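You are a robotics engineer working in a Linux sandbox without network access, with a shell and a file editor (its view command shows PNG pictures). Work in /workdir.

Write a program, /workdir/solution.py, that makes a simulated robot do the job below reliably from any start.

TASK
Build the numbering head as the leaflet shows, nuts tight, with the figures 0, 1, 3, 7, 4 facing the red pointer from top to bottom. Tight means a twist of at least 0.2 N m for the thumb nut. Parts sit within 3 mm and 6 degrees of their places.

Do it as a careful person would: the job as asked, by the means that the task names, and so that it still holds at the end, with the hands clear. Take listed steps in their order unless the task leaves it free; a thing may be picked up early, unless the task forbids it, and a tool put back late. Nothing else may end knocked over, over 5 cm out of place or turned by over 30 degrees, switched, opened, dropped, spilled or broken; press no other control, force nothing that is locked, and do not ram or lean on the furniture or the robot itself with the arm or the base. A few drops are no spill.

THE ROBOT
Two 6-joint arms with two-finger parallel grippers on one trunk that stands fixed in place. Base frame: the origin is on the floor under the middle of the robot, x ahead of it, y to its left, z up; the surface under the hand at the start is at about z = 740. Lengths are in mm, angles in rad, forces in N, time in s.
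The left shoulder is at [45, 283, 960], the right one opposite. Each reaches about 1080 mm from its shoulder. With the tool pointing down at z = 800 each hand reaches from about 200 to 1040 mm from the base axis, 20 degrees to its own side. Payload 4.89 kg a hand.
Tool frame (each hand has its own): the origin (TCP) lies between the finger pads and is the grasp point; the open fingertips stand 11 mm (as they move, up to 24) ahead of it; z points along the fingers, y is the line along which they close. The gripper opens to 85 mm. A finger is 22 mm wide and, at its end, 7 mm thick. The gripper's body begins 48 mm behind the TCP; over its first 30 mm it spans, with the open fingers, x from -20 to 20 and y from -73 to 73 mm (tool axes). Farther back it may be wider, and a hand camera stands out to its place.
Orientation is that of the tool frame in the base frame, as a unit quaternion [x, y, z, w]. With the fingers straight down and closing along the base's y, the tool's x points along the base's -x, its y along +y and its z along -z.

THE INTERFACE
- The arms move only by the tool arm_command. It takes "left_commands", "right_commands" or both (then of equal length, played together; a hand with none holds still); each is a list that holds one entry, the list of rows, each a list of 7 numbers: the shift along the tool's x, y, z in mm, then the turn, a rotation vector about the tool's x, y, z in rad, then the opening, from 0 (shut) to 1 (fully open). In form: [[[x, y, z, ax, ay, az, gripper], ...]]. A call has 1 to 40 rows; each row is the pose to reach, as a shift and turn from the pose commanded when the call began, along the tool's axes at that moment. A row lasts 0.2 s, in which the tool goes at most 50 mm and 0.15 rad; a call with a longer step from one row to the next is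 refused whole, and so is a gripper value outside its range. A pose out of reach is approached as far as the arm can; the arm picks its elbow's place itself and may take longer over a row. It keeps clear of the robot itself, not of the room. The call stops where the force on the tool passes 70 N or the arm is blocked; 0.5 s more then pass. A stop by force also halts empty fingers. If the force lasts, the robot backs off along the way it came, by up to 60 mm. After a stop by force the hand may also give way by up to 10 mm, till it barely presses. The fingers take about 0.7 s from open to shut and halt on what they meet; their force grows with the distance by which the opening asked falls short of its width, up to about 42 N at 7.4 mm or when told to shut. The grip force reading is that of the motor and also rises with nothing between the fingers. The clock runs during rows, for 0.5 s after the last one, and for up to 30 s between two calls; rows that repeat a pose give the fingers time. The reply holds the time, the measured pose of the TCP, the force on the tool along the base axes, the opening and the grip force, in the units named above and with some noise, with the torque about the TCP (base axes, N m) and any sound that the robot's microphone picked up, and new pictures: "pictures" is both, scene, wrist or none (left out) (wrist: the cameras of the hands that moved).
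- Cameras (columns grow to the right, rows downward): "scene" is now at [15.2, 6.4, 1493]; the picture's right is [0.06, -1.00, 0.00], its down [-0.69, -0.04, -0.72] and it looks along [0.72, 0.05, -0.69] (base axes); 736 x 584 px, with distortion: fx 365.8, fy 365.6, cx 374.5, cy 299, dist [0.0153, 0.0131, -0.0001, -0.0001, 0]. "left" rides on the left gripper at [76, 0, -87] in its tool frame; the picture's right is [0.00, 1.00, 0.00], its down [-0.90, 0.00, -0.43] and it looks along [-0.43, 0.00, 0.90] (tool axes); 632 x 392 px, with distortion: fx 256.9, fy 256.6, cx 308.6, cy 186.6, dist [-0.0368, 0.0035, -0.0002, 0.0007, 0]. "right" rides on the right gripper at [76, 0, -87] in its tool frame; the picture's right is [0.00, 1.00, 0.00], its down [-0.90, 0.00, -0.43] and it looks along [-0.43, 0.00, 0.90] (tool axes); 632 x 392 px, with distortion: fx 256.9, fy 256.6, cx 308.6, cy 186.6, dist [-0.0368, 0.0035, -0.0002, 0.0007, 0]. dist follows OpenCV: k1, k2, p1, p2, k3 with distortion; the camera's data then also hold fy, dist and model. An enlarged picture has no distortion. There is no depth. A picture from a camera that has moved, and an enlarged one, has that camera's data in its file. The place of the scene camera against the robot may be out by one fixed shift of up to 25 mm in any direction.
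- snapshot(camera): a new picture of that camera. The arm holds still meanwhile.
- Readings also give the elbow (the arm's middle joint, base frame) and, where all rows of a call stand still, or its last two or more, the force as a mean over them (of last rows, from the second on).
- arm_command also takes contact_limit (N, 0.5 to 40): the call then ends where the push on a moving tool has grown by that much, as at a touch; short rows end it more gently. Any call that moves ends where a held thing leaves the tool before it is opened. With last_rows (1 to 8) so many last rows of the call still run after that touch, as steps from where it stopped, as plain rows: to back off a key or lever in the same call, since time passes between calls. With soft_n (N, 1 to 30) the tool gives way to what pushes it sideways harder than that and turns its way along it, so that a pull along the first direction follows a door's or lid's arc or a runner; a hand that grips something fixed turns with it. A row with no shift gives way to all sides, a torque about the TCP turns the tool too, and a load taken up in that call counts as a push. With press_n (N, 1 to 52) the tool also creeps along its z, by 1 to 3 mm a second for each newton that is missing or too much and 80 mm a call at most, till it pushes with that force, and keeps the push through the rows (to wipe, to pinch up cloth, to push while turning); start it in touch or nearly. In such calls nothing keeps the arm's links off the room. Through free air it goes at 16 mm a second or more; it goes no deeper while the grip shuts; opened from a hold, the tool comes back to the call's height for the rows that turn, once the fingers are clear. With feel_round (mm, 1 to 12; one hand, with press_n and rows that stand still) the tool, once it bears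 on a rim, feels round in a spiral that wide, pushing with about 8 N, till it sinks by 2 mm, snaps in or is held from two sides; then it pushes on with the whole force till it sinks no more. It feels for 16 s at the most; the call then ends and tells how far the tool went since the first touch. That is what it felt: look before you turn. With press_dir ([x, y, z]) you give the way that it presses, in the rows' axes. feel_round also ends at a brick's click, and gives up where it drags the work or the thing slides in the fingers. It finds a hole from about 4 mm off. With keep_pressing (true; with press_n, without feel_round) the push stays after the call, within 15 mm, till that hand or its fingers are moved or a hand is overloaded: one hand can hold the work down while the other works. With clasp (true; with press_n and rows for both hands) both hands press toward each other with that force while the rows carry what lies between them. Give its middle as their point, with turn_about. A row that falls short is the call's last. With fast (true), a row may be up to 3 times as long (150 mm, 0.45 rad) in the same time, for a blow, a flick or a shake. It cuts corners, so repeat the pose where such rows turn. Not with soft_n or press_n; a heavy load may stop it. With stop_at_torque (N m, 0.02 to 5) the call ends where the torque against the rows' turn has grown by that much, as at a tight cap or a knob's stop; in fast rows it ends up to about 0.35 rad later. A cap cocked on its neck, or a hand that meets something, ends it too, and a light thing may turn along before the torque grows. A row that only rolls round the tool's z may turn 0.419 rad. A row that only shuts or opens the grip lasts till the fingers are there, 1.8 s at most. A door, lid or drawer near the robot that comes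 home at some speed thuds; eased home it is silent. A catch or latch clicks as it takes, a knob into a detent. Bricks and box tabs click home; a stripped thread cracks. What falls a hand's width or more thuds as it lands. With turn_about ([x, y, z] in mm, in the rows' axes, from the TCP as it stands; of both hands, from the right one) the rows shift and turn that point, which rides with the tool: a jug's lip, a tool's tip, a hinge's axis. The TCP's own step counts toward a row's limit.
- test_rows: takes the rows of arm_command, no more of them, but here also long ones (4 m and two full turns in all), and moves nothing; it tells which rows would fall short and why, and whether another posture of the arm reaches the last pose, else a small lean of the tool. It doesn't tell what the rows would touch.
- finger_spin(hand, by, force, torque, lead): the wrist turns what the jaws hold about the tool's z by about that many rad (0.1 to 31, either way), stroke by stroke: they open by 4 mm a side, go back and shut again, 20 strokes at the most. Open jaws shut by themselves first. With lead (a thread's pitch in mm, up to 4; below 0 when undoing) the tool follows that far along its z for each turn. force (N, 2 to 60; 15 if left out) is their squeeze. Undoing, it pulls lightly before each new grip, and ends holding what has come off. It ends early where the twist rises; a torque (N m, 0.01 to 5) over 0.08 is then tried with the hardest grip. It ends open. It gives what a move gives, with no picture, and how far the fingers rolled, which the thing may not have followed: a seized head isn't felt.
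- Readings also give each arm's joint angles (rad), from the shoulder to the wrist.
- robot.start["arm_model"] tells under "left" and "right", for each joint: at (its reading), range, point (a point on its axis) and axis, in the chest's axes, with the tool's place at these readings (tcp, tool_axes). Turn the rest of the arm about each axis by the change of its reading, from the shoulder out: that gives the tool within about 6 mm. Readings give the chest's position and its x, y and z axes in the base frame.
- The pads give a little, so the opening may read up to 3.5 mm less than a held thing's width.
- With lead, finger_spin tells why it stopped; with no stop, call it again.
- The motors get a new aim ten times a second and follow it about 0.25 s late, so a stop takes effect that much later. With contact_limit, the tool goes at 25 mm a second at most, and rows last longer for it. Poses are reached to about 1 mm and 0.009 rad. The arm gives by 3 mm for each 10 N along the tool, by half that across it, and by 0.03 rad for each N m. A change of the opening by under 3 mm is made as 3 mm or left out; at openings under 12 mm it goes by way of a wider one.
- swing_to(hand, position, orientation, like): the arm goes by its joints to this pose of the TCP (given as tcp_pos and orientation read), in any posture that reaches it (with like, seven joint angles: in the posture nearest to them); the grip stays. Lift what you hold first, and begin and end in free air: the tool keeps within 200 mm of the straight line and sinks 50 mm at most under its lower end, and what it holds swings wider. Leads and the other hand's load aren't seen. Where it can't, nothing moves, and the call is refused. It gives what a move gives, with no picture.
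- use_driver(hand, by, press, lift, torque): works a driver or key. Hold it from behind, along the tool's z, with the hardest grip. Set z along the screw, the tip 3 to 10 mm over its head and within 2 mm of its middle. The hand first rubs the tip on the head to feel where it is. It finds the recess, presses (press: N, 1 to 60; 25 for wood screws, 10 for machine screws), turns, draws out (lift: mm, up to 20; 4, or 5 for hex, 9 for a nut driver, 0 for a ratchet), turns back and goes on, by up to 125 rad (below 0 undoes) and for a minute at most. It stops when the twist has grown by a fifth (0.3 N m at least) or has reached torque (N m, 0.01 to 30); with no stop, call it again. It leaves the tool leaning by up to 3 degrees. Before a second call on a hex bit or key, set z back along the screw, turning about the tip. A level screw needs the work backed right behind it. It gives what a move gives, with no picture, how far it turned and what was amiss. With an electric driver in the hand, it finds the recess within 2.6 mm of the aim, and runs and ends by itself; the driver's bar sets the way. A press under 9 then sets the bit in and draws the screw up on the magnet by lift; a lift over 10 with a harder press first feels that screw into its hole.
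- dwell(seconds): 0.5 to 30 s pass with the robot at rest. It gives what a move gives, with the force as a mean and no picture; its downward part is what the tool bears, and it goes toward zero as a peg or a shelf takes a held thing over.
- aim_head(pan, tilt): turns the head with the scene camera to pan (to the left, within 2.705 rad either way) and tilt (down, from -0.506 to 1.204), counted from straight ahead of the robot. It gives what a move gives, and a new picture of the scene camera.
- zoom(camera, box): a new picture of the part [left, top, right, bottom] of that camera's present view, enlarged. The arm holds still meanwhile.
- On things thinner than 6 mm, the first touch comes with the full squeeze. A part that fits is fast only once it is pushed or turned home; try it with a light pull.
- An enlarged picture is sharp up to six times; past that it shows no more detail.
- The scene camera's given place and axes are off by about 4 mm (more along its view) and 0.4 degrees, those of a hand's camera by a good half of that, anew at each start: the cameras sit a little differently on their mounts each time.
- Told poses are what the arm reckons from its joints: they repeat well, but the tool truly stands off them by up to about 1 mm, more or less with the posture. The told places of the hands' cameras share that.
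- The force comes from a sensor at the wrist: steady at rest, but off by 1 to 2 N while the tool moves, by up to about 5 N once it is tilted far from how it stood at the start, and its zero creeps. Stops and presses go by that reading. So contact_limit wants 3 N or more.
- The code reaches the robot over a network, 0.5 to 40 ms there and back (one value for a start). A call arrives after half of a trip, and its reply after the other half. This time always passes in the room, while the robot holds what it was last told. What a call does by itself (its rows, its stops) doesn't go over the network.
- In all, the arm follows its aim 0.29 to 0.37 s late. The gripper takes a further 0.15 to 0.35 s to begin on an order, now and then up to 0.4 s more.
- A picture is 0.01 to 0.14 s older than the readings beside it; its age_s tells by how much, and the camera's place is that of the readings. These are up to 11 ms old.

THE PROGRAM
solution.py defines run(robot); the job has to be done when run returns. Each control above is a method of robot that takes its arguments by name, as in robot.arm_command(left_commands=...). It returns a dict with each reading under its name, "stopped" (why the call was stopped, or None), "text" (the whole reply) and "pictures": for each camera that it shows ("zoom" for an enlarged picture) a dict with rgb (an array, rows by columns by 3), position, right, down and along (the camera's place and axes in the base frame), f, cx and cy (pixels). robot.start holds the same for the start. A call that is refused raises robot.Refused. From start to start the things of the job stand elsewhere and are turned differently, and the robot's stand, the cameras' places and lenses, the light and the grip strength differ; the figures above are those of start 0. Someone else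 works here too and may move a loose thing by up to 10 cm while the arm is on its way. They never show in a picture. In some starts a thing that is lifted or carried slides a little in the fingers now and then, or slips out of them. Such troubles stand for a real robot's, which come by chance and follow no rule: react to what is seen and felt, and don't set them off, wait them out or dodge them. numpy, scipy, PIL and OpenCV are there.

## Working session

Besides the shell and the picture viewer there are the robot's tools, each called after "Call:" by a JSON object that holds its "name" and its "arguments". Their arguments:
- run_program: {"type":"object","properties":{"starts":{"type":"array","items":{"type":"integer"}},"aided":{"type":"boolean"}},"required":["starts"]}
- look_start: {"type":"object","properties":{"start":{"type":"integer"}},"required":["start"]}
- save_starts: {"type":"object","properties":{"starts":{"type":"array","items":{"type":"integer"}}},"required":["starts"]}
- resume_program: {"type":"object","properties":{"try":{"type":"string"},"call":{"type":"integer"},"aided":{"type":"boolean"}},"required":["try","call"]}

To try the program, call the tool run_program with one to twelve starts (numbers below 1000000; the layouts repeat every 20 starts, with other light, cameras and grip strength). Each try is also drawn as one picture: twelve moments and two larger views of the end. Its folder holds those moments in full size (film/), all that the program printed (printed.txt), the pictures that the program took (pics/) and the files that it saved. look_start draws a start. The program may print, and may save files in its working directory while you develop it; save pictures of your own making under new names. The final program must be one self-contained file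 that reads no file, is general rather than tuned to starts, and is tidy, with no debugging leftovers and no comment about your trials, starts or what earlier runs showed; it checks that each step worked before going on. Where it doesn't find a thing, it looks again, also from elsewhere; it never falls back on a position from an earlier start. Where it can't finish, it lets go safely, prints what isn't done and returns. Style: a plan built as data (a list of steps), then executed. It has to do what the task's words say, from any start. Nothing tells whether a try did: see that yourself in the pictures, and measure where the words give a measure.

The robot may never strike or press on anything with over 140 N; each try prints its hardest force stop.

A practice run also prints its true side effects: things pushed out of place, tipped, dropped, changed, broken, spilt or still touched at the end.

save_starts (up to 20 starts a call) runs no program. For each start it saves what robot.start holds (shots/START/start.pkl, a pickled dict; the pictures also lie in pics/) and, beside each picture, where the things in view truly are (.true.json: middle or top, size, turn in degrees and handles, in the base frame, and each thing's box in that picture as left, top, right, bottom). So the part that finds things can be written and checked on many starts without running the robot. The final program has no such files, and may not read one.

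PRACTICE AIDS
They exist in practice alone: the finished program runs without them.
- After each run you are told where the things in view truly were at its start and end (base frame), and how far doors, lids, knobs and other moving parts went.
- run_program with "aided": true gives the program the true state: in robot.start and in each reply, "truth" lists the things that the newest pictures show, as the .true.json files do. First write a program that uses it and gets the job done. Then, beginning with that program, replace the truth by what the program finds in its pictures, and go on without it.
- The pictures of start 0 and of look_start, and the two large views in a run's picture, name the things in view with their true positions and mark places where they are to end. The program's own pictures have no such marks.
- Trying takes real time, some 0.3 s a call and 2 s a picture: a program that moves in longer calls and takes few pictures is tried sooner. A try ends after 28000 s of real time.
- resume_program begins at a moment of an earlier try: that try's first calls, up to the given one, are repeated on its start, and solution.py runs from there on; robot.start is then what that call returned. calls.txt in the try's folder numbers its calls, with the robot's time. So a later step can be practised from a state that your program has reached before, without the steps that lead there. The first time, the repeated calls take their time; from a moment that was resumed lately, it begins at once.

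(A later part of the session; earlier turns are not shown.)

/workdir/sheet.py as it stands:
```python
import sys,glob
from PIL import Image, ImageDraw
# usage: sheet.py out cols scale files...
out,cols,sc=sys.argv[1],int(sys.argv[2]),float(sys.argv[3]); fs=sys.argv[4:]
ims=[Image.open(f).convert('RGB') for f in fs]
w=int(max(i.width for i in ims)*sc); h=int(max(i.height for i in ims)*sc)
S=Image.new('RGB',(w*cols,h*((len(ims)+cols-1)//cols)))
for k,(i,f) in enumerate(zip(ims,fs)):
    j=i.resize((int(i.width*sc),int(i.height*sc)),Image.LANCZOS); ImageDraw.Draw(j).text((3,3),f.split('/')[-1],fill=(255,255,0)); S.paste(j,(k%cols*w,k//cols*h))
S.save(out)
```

```bash
cd /workdir && for s in 4 8 19 12; do python3 dev/brief.py runs/035_start$s | tail -n 1 | cut -c1-700; done; awk '$1>=440 && $1<=490' runs/035_start4/log.txt | grep -v "survey\| base base\|read" | cut -c1-170 | head -40
```

```text
452 t869 disc with 0: p.88 p.91 L(-0.1,0.00) g46.8 f0 <<465 let go on purpose>> s.59 z-0.1 y-0.1 s.60 z-0.1 y0.2 ANY p.94 p.99 p.86 p.99 p.85 p.99 p.85 p.99 p.85 <<504 the figure disc can't be taken>> s.58 z-0.2 y0.0 s.61 z-0.0 y-0.1 ANY p.94 p.99 p.85 p.99 p.85 p.99 p.86 p.99 p.86 <<543 the figure disc can't be taken>> s.59 z-0.1 y-0.1 s.61 z0.0 y-0.1 ANY p.94 p.99 p.85 p.99 p.85 p.99 p.88 p.99 p.85 <<582 the figure disc can't be taken>> s.60 z-0.1 y-0.1 s.61 z-0.1 y-0.1 ANY p.94 p.99 p.86 p.99 p.85 p.99 p.85 p.99 p.87 <<621 the figure disc can't be taken>> s.59 z-0.1 y-0.1 s.62 z0.0 y-0.2 ANY p.95 p.99 p.85 p.99 p.86 p.99 p.87 p.99 p.85 <<660 the figure disc can't be taken>> s.60 z-0.1 y0.
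696 t1555 front nut: ANY p.00 <<702 the thumb nut isn't where it was>> s.09 z-1.5 s.09 z8.2 s.13 z-0.9 s.13 z3.8 ANY p.51 ANY p.57 ANY p.37 <<731 the thumb nut isn't where it was>> s.09 z-1.6 s.10 z6.5 s.13 z0.7 s.13 z3.6 ANY p.46 ANY p.00 <<757 the thumb nut isn't where it was>> s.10 z-1.0 s.09 z6.5 s.12 z0.8 s.13 z5.2 ANY p.46 ANY p.00 <<783 the thumb nut isn't where it was>> s.08 z-1.1 s.10 z5.5 s.13 z-1.1 s.14 z3.8 ANY p.46 ANY p.00 <<809 the thumb nut isn't where it was>> s.08 z0.4 s.12 z6.4 s.15 z0.4 s.13 z3.4 ANY p.46 ANY p.00 <<835 the thumb nut isn't where it was>> s.08 z-1.0 s.10 z7.5 s.13 z2.4 s.15 z4.1 ANY p.46 ANY p.26 <<861 the thumb nut isn't where it was>>
642 t1422 front nut: p.82 p.78 R(-0.5,0.00) g25.6 f1 <<651 let go on purpose>> ANY p.50 <<661 the thumb nut isn't where it was>> ANY p.52 <<670 the thumb nut isn't where it was>> ANY p.55 <<679 the thumb nut isn't where it was>> ANY p.53 <<688 the thumb nut isn't where it was>> ANY p.54 <<697 the thumb nut isn't where it was>> ANY p.29 <<706 the thumb nut isn't where it was>>
1154 t2929 ring under 0: s.24 z1.8 s.39 z-1.0 s.21 z-0.1 s.28 z-1.1 s.25 z2.2 s.27 z2.6 p.87 p.75 ANY p.33 ANY p.15 ANY p.43 ANY p.47 ANY p.35 p.86 p.76 ANY p.36 ANY p.14 ANY p.46 ANY p.45 ANY p.40 <<1230 no spacer ring is found>> s.19 z2.2 s.24 z-1.8 s.27 z2.6 s.30 z2.6 s.72 z0.2 y-0.2 p.86 p.75 ANY p.33 ANY p.15 ANY p.30 ANY p.42 ANY p.51 p.86 p.75 ANY p.44 ANY p.15 ANY p.32 ANY p.43 ANY p.38 <<1309 no spacer ring is found>> s.21 z-0.6 s.23 z12.1 s.25 z2.2 s.29 z2.2 s.72 z0.0 y-0.1 p.87 p.76 ANY p.37 ANY p.19 ANY p.40 ANY p.45 ANY p.40 ANY p.80 ANY p.37 <<1379 the spacer ring isn't where it was>> s.69 z-0.2 y-0.3 ANY p.74 ANY p.40 <<1395 the spacer ring isn't where it was>> s.20 z0.8 s.25 
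441 t857 grip [-0.13  0.23  0.17] 25.50 [-0.5, -0.7, 0.6]
445 t861 held ring[-8.28  0.08 23.3 ] y-75.0 a[0.2 0.2] 0.78 ring[-7.87  0.   23.17] y-75.0 a[0.3 0.2]
447 t864 over [-0.46 -0.39 45.66]
448 t866 lowered 833.26 [ 0.04 -0.29  3.26] [0.4, -0.4, 0.3]
452 t869 seat ring[802.91  -3.16 832.14] y19.7 a[-0.2  0.1] 0.73 ring[803.14  -2.91 832.5 ] y19.3 a[0. 0.]
452 t869 STEP put on the disc with figure 0
452 t869 grasp left [723.13 211.64 763.14  -0.22   0.  ] 64.80 True
457 t883 part disc[721.3  209.74 746.66] y153.7 a[0. 0.] 0.88
457 t883 grasp left [721.3  209.74 763.14  -0.15   0.  ] 64.80 True
459 t885 part disc[721.27 209.82 746.88] y153.6 a[0. 0.] 0.91
459 t885 grasp left [721.27 209.82 763.14  -0.15   0.  ] 64.80 True
461 t889 grip [ 0.23 -0.02 -0.54] 46.80 [-0.1, -0.4, 0.1]
464 t897 DROP figure disc 29 31 [773.71   0.2  916.22  -2.49  -0.  ]
465 t899 TROUBLE let go on purpose
476 t917 seat disc[803.4   -3.25 823.44] y-16.8 a[-0.   0.2] 0.59 disc[803.3   -3.12 823.5 ] y-16.7 a[0. 0.]
477 t917 seat disc[803.41  -3.3  823.4 ] y-16.5 a[-0.2  0.1] 0.60 disc[803.3   -3.12 823.5 ] y-16.7 a[0. 0.]
477 t917 grasp right [741.15  57.34 765.84  -1.35   0.  ] 64.80 True
481 t927 plain disc[732.77  44.7  747.17] y10.6 a[0.4 0.2] 0.27 any disc[733.3   47.58 756.99] y109.3 a[  9.2 -26.1] 0.98
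481 t927 part disc[733.3   47.58 756.99] y109.3 a[  9.2 -26.1] 0.94
481 t927 grasp right [732.56  49.7  771.16  -1.23   0.16] 64.80 False
483 t940 part disc[733.73  47.56 756.69] y109.3 a[-9.1 25.5] 0.99
483 t940 grasp right [731.55  53.69 769.46   1.91  -0.47] 64.80 True
486 t950 part disc[733.46  47.41 756.79] y109.2 a[  9.3 -25.7] 0.86
486 t950 grasp right [732.69  49.52 770.95  -1.22   0.16] 64.80 False
489 t960 part disc[733.78  47.35 756.79] y109.4 a[-8.9 25.5] 0.99
489 t960 grasp right [731.63  53.5  769.57   1.91  -0.47] 64.80 True
```

```bash
cd /workdir && grep -E "part nut|part ring|plain" runs/035_start19/log.txt | awk '$1>=651' | cut -c1-200 | head -6; grep -E "part nut|part ring|plain|grasp" runs/035_start8/log.txt | awk '$1>=696 && $1<=760' | cut -c1-200;  grep -E "part nut|part ring|plain|grasp" runs/035_start12/log.txt | awk '$1>=1370 && $1<=1396' | cut -c1-200; python3 sheet.py /tmp/a.jpg 3 1.0 runs/035_start4/fit_483_part.jpg runs/035_start4/fit_486_part.jpg runs/035_start19/fit_661_part.jpg runs/035_start8/fit_702_part.jpg $(ls runs/035_start8/fit_7[23]*_part.jpg | head -3) $(ls runs/035_start12/fit_137*_part.jpg | tail -2)
```

```text
661 t1456 plain ring[ 806.39 -108.    742.42] y-0.7 a[-0.2  0.2] 0.29 any ring[ 806.14 -108.73  750.97] y83.1 a[ 3.1 42.3] 0.54
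661 t1456 part ring[ 806.14 -108.73  750.97] y83.1 a[ 3.1 42.3] 0.50
670 t1479 plain ring[ 805.85 -107.86  741.74] y0.2 a[ 0.7 -0.1] 0.28 any ring[ 806.41 -109.07  751.35] y83.1 a[ 3.2 42.4] 0.56
670 t1479 part ring[ 806.41 -109.07  751.35] y83.1 a[ 3.2 42.4] 0.52
679 t1502 plain ring[ 805.77 -107.93  741.71] y-0.4 a[0.1 0.2] 0.30 any ring[ 806.51 -109.41  751.63] y83.1 a[ 3.1 42.4] 0.59
679 t1502 part ring[ 806.51 -109.41  751.63] y83.1 a[ 3.1 42.4] 0.55
696 t1555 grasp right [929.14 -71.09 775.03   0.     0.16] 44 False
702 t1572 plain ring[939.91 -59.07 752.73] y0.1 a[49.9 -0. ] 0.00 any ring[937.96 -53.06 753.65] y0.1 a[53.1  0.4] 0.00
702 t1572 part ring[939.91 -59.07 752.73] y0.1 a[49.9 -0. ] 0.00
726 t1618 plain nut[940.7  -97.56 745.87] y-0.1 a[ 0.1 -0.4] 0.34 any nut[936.51 -64.01 756.65] y0.0 a[52.   0.6] 0.55
726 t1618 part nut[936.51 -64.01 756.65] y0.0 a[52.   0.6] 0.51
726 t1618 grasp right [929.77 -64.09 771.73   0.01   0.47] 44 False
729 t1628 plain ring[942.23 -75.72 752.73] y0.7 a[51.9 -0.6] 0.28 any nut[937.15 -75.13 754.59] y0.2 a[43.   0.2] 0.61
729 t1628 part nut[937.15 -75.13 754.59] y0.2 a[43.   0.2] 0.57
729 t1628 grasp right [929.42 -75.16 769.55   0.     0.63] 44 False
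731 t1635 plain ring[934.63 -71.25 750.93] y0.2 a[42.3 -0.1] 0.37 any nut[935.89 -71.32 750.8 ] y0.2 a[21.7 -0.2] 0.39
731 t1635 part ring[934.63 -71.25 750.93] y0.2 a[42.3 -0.1] 0.37
754 t1678 plain ring[943.92 -97.58 742.6 ] y-0.1 a[0.3 0.1] 0.40 any nut[940.02 -70.26 754.72] y-0.0 a[51.9  0.1] 0.50
754 t1678 part nut[940.02 -70.26 754.72] y-0.0 a[51.9  0.1] 0.46
754 t1678 grasp right [929.52 -70.28 775.09   0.     0.16] 44 False
757 t1688 plain ring[940.08 -51.34 752.78] y-0.1 a[50.   0.1] 0.00 any ring[938.32 -49.86 753.51] y0.3 a[53.2 -0.2] 0.00
757 t1688 part ring[940.08 -51.34 752.78] y-0.1 a[50.   0.1] 0.00
1372 t3584 grasp right [ 693.04 -117.65  765.33   -2.35    0.  ] 44 True
1375 t3599 plain ring[ 690.31 -118.42  743.77] y0.2 a[0.3 0.2] 0.14 any ring[ 691.33 -116.05  751.76] y66.9 a[57.2 -3.2] 0.84
1375 t3599 part ring[ 691.33 -116.05  751.76] y66.9 a[57.2 -3.2] 0.80
1375 t3599 grasp right [ 681.75 -115.51  766.95    3.08   -0.79] 44 False
1379 t3619 plain ring[ 691.47 -116.02  752.31] y82.9 a[57.2 -3.5] 0.00 any nut[ 691.22 -116.    751.54] y-19.7 a[-57.2   3.5] 0.41
1379 t3619 part nut[ 691.22 -116.    751.54] y-19.7 a[-57.2   3.5] 0.37
1389 t3640 grasp left [ 695.9  -117.06  765.33   -3.14    0.  ] 44 True
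1393 t3652 plain nut[ 692.25 -116.14  746.64] y0.4 a[-0.  -0.1] 0.21 any ring[ 691.53 -116.11  751.91] y-101.8 a[-57.2   3.4] 0.78
1393 t3652 part ring[ 691.53 -116.11  751.91] y-101.8 a[-57.2   3.4] 0.74
1393 t3652 grasp left [ 681.88 -115.54  767.02   -3.2    -0.79] 44 False
1395 t3661 plain ring[ 691.61 -116.21  752.48] y-128.9 a[-57.2   3.5] 0.00 any nut[ 691.47 -116.2   751.51] y-3.3 a[-57.2   3.4] 0.44
1395 t3661 part nut[ 691.47 -116.2   751.51] y-3.3 a[-57.2   3.4] 0.40
```

View /tmp/a.jpg

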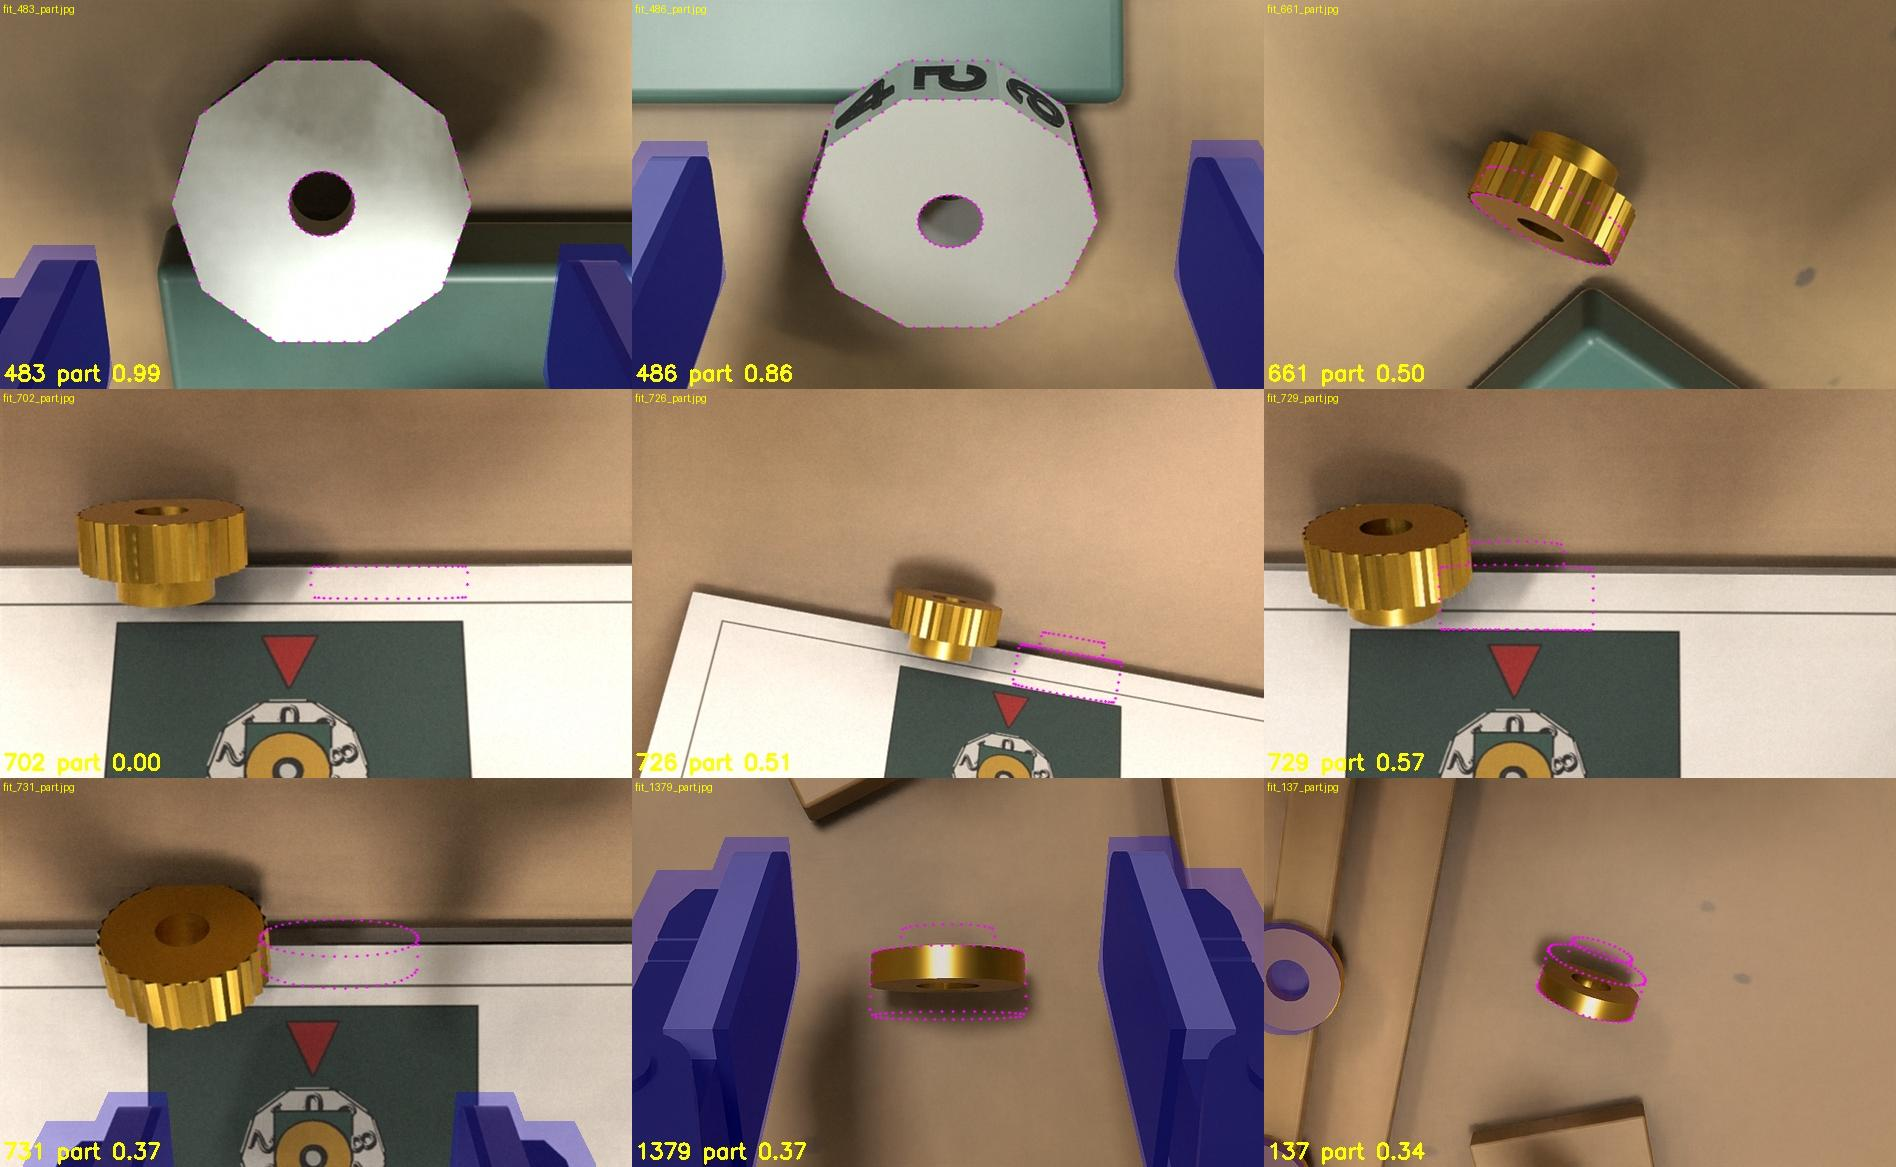

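```bash
cd /workdir && ls runs/035_start8/pics | sed -n '100,104p'; grep " read " runs/035_start4/log.txt | awk '$1>=481 && $1<=492'; cat runs/0{18,20,34,35}_*/log.txt | grep " read " | awk '{print $4,$5,$6}' | sort -k3 -n | head -30 | tr '\n' ';'; cat > dev/t_brass.py <<'EOF'
import sys,glob,re,cv2,numpy as np
out=[]
for d in sorted(glob.glob('/workdir/runs/0[123]*_start*')):
    if not glob.glob(d+'/log.txt') or d.split('/')[-1][:3] not in ('018','020','034','035'): continue
    for l in open(d+'/log.txt'):
        w=l.split()
        if len(w)>4 and w[2]=='part' and w[3][:3] in('rin','nut') and float(w[-1])>0.62:
            n=int(w[0]); f=cv2.imread('%s/fit_%03d_part.jpg'%(d,n)); p=glob.glob('%s/pics/%03d_*.png'%(d,n))
            if f is None or not p: continue
            raw=cv2.imread(p[0])[...,::-1].astype(np.float32)
            if raw.shape!=f.shape: continue
            f=f.astype(int); dots=(f[...,0]-f[...,1]>90)&(f[...,2]-f[...,1]>90)
            s=cv2.GaussianBlur(raw,(0,0),1.0); y=np.log((s[...,1]+8)/(s[...,2]+8))
            row=[]
            for th in (0.6,0.7,0.8,0.9):
                m=((y>th)|(s[...,0]>248)).astype(np.uint8); m=cv2.dilate(m,np.ones((15,15)))
                row+=[m[dots].mean(),m.mean()]
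            out.append((row,d.split('/')[-1],n,w[3][:4]))
R=np.array([o[0] for o in out]); print(len(R))
print('edge cover pct 0,1,5,50',np.percentile(R[:,::2],[0,1,5,50],axis=0).round(2).tolist())
print('area pct 50,90,99',np.percentile(R[:,1::2],[50,90,99],axis=0).round(2).tolist())
for o in sorted(out,key=lambda o:o[0][2])[:10]: print(np.round(o[0][::2],2),o[1:])
EOF
python3 dev/t_brass.py
```

```text
141_zoom.png
151_zoom.json
151_zoom.png
152_zoom.json
152_zoom.png
483 t940 read 0.019728174 0.024738353 0.051095583
489 t960 read -0.033065856 0.012749057 0.053228326
-0.024248224 0.014397975 0.046253234;0.008209636 0.0048483396 0.04924446;-0.024482999 0.018595103 0.04970853;-0.035930023 0.0054345652 0.04990761;0.003467004 0.012392713 0.05032248;0.004940081 0.021022988 0.050533168;0.019728174 0.024738353 0.051095583;-0.032346983 0.0061535574 0.05112493;-0.017425727 0.012799064 0.05136396;-0.0054275943 0.020457864 0.05147653;-0.015238509 0.006046161 0.052102417;-0.010104498 0.022620017 0.052334927;-0.0127425715 0.012125729 0.052473955;0.0010877982 0.005253972 0.052559014;0.02665462 0.02679166 0.052594114;0.0055181775 0.013349632 0.052623734;0.003717371 0.008395946 0.052629843;-0.002703093 0.017864596 0.05293943;-0.033065856 0.012749057 0.053228326;0.018394787 0.01361553 0.053803276;0.032523114 0.017574392 0.05381106;-0.021687957 0.008610152 0.05510808;-0.018137446 0.021043839 0.05537734;-0.039813213 0.015642151 0.055536214;-0.015201298 0.024892878 0.056921378;0.12203483 0.00039692968 0.057006605;-0.0034716036 0.0037713787 0.06496078;0.0830537 0.01471132 0.06883651;0.82468987 0.32601756 0.26572317;0.82422554 0.32429188 0.26696527;192
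edge cover pct 0,1,5,50 [[0.0, 0.0, 0.0, 0.0], [0.0, 0.0, 0.0, 0.0], [0.0, 0.0, 0.0, 0.0], [0.0, 0.0, 0.0, 0.0]]
area pct 50,90,99 [[0.02, 0.02, 0.02, 0.01], [0.09, 0.09, 0.09, 0.09], [0.18, 0.18, 0.18, 0.18]]
[0. 0. 0. 0.] ('018_start29', 219, 'ring')
[0. 0. 0. 0.] ('018_start30', 110, 'ring')
[0. 0. 0. 0.] ('018_start30', 301, 'nut[')
[0. 0. 0. 0.] ('018_start32', 108, 'ring')
[0. 0. 0. 0.] ('018_start32', 291, 'nut[')
[0. 0. 0. 0.] ('018_start36', 253, 'nut[')
[0. 0. 0. 0.] ('018_start36', 286, 'nut[')
[0. 0. 0. 0.] ('018_start37', 117, 'ring')
[0. 0. 0. 0.] ('018_start37', 303, 'nut[')
[0. 0. 0. 0.] ('018_start39', 298, 'nut[')
```

```bash
cd /workdir && ls && cat build.sh && wc -l dev/p*.py && cat dev/p1_head.py dev/p2_geom.py dev/p3_shapes.py
```

```text
build.sh
cam.py
dev
lay.py
pics
runs
sheet.py
shots
solution.py
start0
#!/bin/bash
# dev/sol.py = parts + logging; dev/final.py = parts without the note() lines
cd /workdir; cat dev/p[0-9]*.py dev/debug_tail.py > dev/sol.py
cat dev/p[0-9]*.py | grep -v '^ *note(' > dev/final.py
   16 dev/p1_head.py
   42 dev/p2_geom.py
  234 dev/p3_shapes.py
  192 dev/p4_vision.py
  151 dev/p5_survey.py
  245 dev/p6_arm.py
  397 dev/p7_bench.py
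  239 dev/p8_plan.py
  411 dev/p9_job.py
 1927 total
"""Builds the numbering head: five rings and figure discs, sleeve, cheek, two nuts.

Things are first found with the head camera, then measured with a hand camera by
fitting their known outlines to the picture.  A tool pose is [x, y, z, yaw, tilt]:
yaw turns about the vertical, tilt about the line along which the fingers close.
Lengths are in mm, angles in rad.
"""
from collections.abc import Callable
from dataclasses import dataclass, field, replace
from functools import cached_property, lru_cache, partial
from itertools import combinations, product

import cv2
import numpy as np
from scipy.spatial.transform import Rotation

# ---------------------------------------------------------------- geometry

UP = np.array([0.0, 0.0, 1.0])
norm = np.linalg.norm


class Trouble(Exception):
    """A step did not go as planned; the table has to be looked at again."""


def unit(vector):
    return vector / norm(vector, axis=-1, keepdims=True)


def wrap(angle):
    return (angle + np.pi) % (2 * np.pi) - np.pi


def heading(angle):
    return np.array([np.cos(angle), np.sin(angle), 0.0])


def bearing(vector):
    return np.arctan2(vector[1], vector[0])


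def turn(rotation_vector):
    return cv2.Rodrigues(np.asarray(rotation_vector, float))[0]


def tool_axes(pose):
    """The tool's axes as columns; with tilt > 0 the fingers lean away from the camera."""
    ahead = heading(pose[3])
    along = np.sin(pose[4]) * ahead - np.cos(pose[4]) * UP
    across = -np.cos(pose[4]) * ahead - np.sin(pose[4]) * UP
    return np.column_stack([across, heading(pose[3] + np.pi / 2), along])


def shifted(pose, shift):
    return np.concatenate([pose[:3] + shift, pose[3:]])


# ---------------------------------------------------------------- the parts

def circle(radius, count=48):
    angles = np.arange(count) * 2 * np.pi / count
    return radius * np.column_stack([np.cos(angles), np.sin(angles)])


def polygon(corners, spacing):
    """The outline through the corners, with points put in between."""
    corners = np.asarray(corners, float)
    return np.vstack([np.linspace(a, b, int(np.ceil(norm(b - a) / spacing)), endpoint=False)
                      for a, b in zip(corners, np.roll(corners, -1, axis=0))])


def rectangle(length, width, spacing):
    return polygon(np.array([[1, 1], [-1, 1], [-1, -1], [1, -1]]) * [length / 2, width / 2], spacing)


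def at_height(outline, z):
    return np.column_stack([outline, np.full(len(outline), float(z))])


def sides(outline, z):
    """Middle points and directions of the pieces of a closed outline."""
    start = at_height(outline, z)
    end = np.roll(start, -1, axis=0)
    return (start + end) / 2, unit(end - start)


def uprights(xy, low, high):
    """Points and directions along a line parallel to z."""
    heights = np.arange(low + 1, high - 0.5, 2.0)
    return np.array([[*xy, z] for z in heights]).reshape(-1, 3), np.tile(UP, (len(heights), 1))


def prism_edges(outline, low, high, eye):
    """The rims and the outermost upright edges of a prism, as far as they are seen from eye."""
    found = []
    for sign, z in ((1, high), (-1, low)):
        points, along = sides(outline, z)
        facing = np.sum((eye - points) * np.cross(along, UP), axis=1) > 0
        seen = facing | (sign * (eye[2] - z) > 0)
        found.append((points[seen], along[seen]))
    return found + [uprights(corner, low, high) for corner in outline[facing != np.roll(facing, 1)]]


def joined(edges):
    return tuple(np.vstack(column) for column in zip(*edges))


@dataclass(eq=False)
class Shape:
    """A prism about z, centred on its origin; its lowest part may be a narrower foot.

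    slide tells how far it can sink between the pads and still be held.
    """
    name: str
    outline: np.ndarray
    height: float
    width: float
    colour: str
    holes: tuple = ()
    faces: int = 0
    foot: float = 0.0
    slide: float = 0.0
    one_way_up: bool = False

    def edges(self, eye):
        """Points and directions of the edges that can be seen from eye."""
        top, under = self.height / 2, self.foot - self.height / 2
        found = prism_edges(self.outline, under, top, eye)
        if abs(eye[2]) - top > 0.25 * norm(eye):
            found += [sides(circle(radius, 32) + [x, 0], np.sign(eye[2]) * top) for x, radius in self.holes]
        if self.foot:
            points, along = joined(prism_edges(circle(FOOT_RADIUS, 32), -top, under, eye))
            passing = points + (eye - points) * (under - points[:, 2:]) / (eye[2] - points[:, 2:])
            in_sight = (points[:, 2] < under) & ((eye[2] < under) | (norm(passing[:, :2], axis=1) > self.width / 2))
            stands_out = (points @ eye > -top * eye[2]) | (-eye[2] < 0.6 * norm(eye))
            found.append((points[in_sight & stands_out], along[in_sight & stands_out]))
        return joined(found)

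    def corners(self):
        return np.vstack([at_height(self.outline, sign * self.height / 2) for sign in (1, -1)])

    def gap_to(self, points):
        """The distance from the box round it to the nearest of the points."""
        return norm(np.maximum(abs(points) - [*self.outline.max(axis=0), self.height / 2], 0), axis=1).min()

    @cached_property
    def skin(self):
        """Points all over its top and sides, for keeping clear of it."""
        spacing = max(4.0, self.width / 30)
        x, y = np.meshgrid(*(np.arange(-limit, limit, spacing) for limit in self.outline.max(axis=0)))
        inside = [cv2.pointPolygonTest(np.float32(self.outline), xy, False) > 0 for xy in zip(x.flat, y.flat)]
        levels = np.linspace(self.height / 2, -self.height / 2, int(self.height / 6) + 1)
        return np.vstack([at_height(np.column_stack([x.flat, y.flat])[inside], self.height / 2)]
                         + [at_height(self.outline[::2], z) for z in levels])


class BaseShape(Shape):
    """The plate with its pointer and posts; x runs towards the pointer."""

    def edges(self, eye):
        top = self.height / 2
        points, along = sides(self.outline, top)
        outward = np.cross(along, UP)
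        facing = np.sum((eye - points) * outward, axis=1) > 0
        core = points - FILLET * outward - UP * np.where(facing, self.height - FILLET, FILLET)[:, None]
        graze = unit(np.cross(along, eye - core))
        graze *= np.sign(np.sum(graze * (core - [0, 0, 0]), axis=1))[:, None]
        found = [(core + FILLET * graze, along), sides(polygon(POINTER, 2.0), top + 1)]
        tip = top + POST_HEIGHT
        for x, radius in POSTS.values():
            side = unit(np.cross(UP, eye - [x, 0, 0]))[:2]
            for sign in (1, -1):
                found.append(uprights([x, 0] + sign * radius * side, top + 20, tip - THREAD_LENGTH))
                found.append(uprights([x, 0] + sign * THREAD_RADIUS * side, tip - THREAD_LENGTH, tip - 1))
            found.append(sides(circle(TIP_RADIUS, 24) + [x, 0], tip))
        return joined(found)


class StackedShape(BaseShape):
    """The base with the cheek on top of the stack."""

    def edges(self, eye):
        rim = sides(CHEEK.outline[::2] + [MIDWAY, 0], self.height / 2 + SLEEVE.height + CHEEK.height - 0.5)
        return joined([super().edges(eye), rim])


FILLET, FOOT_RADIUS = 3.5, 8.0
POINTER = [(41.0, 0.0), (60.0, -9.0), (60.0, 9.0)]
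POSTS = {"front": (14.0, 5.0), "rear": (-40.0, 3.95)}
MIDWAY = -13.0
POST_HEIGHT, THREAD_LENGTH, THREAD_RADIUS, TIP_RADIUS = 111.0, 20.0, 4.0, 3.0

BASE = BaseShape("base", rectangle(130, 110, 4.0), 18, 110, "green")
STACKED_BASE = StackedShape("base", BASE.outline, BASE.height, BASE.width, BASE.colour)
RING = Shape("spacer ring", circle(13), 5, 26, "brass", ((0, 5.3),))
NUT = Shape("thumb nut", circle(13), 14, 26, "brass", ((0, 4.3),), foot=4, one_way_up=True)
SLEEVE = Shape("distance sleeve", circle(9), 90, 18, "black", ((0, 4.5),), slide=30)
CHEEK = Shape("top cheek", rectangle(86, 26, 2.5), 8, 26, "green", ((-27, 4.85), (27, 4.85)), faces=2)
DISC = Shape("figure disc", polygon(circle(24.2, 20)[1::2], 2.5), 13, 46.8, "white", ((0, 5.3),), faces=10,
             one_way_up=True)
POST = Shape("post", circle(5, 16), POST_HEIGHT, 10, "steel")
BOARD = Shape("spacer board", rectangle(300, 60, 2.5), 8, 60, "wood")
RAIL = Shape("rail", rectangle(290, 14, 2.0), 8, 14, "wood")
STAND = Shape("peg stand", circle(35), 10, 70, "wood")
PEG = Shape("peg", circle(4, 16), 20, 8, "wood")
LEAFLET = Shape("leaflet", rectangle(298, 421, 6.0), 2, 421, "white")
COUNTS = {RING: 5, DISC: 5, SLEEVE: 1, CHEEK: 1, NUT: 2}

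TABLE_Z = 740.0
PLATE_Z = TABLE_Z + BASE.height
TIP_Z = PLATE_Z + POST_HEIGHT
RAIL_Z = TABLE_Z + BOARD.height + RAIL.height
LEAFLET_LEAN = 0.48


@dataclass(eq=False)
class Thing:
    shape: Shape
    centre: np.ndarray
    axes: np.ndarray = field(default_factory=lambda: np.eye(3))

    @property
    def yaw(self):
        return bearing(self.axes[:, 0])

    @property
    def lean(self):
        return np.arccos(np.clip(self.axes[2, 2], -1, 1))

    @property
    def is_flat(self):
        return np.sin(self.lean) < 0.07

    @property
    def bottom(self):
        return self.corners()[:, 2].min()

    @property
    def top(self):
        return self.corners()[:, 2].max()

    def place(self, points):
        return np.asarray(points, float) @ self.axes.T + self.centre

    def local(self, points):
        return (points - self.centre) @ self.axes

    def corners(self):
        return self.place(self.shape.corners())

    def distance(self, other):
        return norm((self.centre - other.centre)[:2])


def standing(shape, spot, floor=TABLE_Z, yaw=0.0):
    return Thing(shape, np.array([spot[0], spot[1], floor + shape.height / 2]), turn(yaw * UP))


def lying(shape, spot, floor, axes):
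    thing = Thing(shape, np.array([spot[0], spot[1], 0.0]), axes)
    return Thing(shape, thing.centre + (floor - thing.bottom) * UP, axes)


@lru_cache
def ways_to_lie(shape):
    """Orientations, a few mm of outline apart, in which a fallen part may have come to rest."""
    step = min(0.35, 7 / norm(shape.corners(), axis=1).max())
    found = []
    for lean in np.linspace(0, np.pi, 2 * int(np.pi / 2 / step) + 1):
        if shape.one_way_up or lean < 1.6:
            count = int(2 * np.pi * (1 if shape.faces == 2 else np.sin(lean)) / step) + 1
            yaws = np.arange(count) * 2 * np.pi / count if count > 1 or not shape.faces else (0, 0.21, 0.42)
            found += [turn(yaw * UP) @ turn([0, lean, 0]) for yaw in yaws]
    if shape is CHEEK:
        found = [axes for axes in found if axes[2, 2] > 0.7]
        found += [turn(yaw * UP) @ turn([roll, 0, 0]) for roll in (0.4, 0.8) for yaw in np.arange(0, 2 * np.pi, step)]
    return found


def overturned(thing):
    return Thing(thing.shape, thing.centre, thing.axes * [1, -1, -1])


def levelled(thing):
    """The thing quite flat if it nearly is, and counted as upright if either side may be up."""
    if not thing.is_flat:
        return thing
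    flat = Thing(thing.shape, thing.centre, turn(thing.yaw * UP))
    return overturned(flat) if thing.shape.one_way_up and thing.lean > 1 else flat
```

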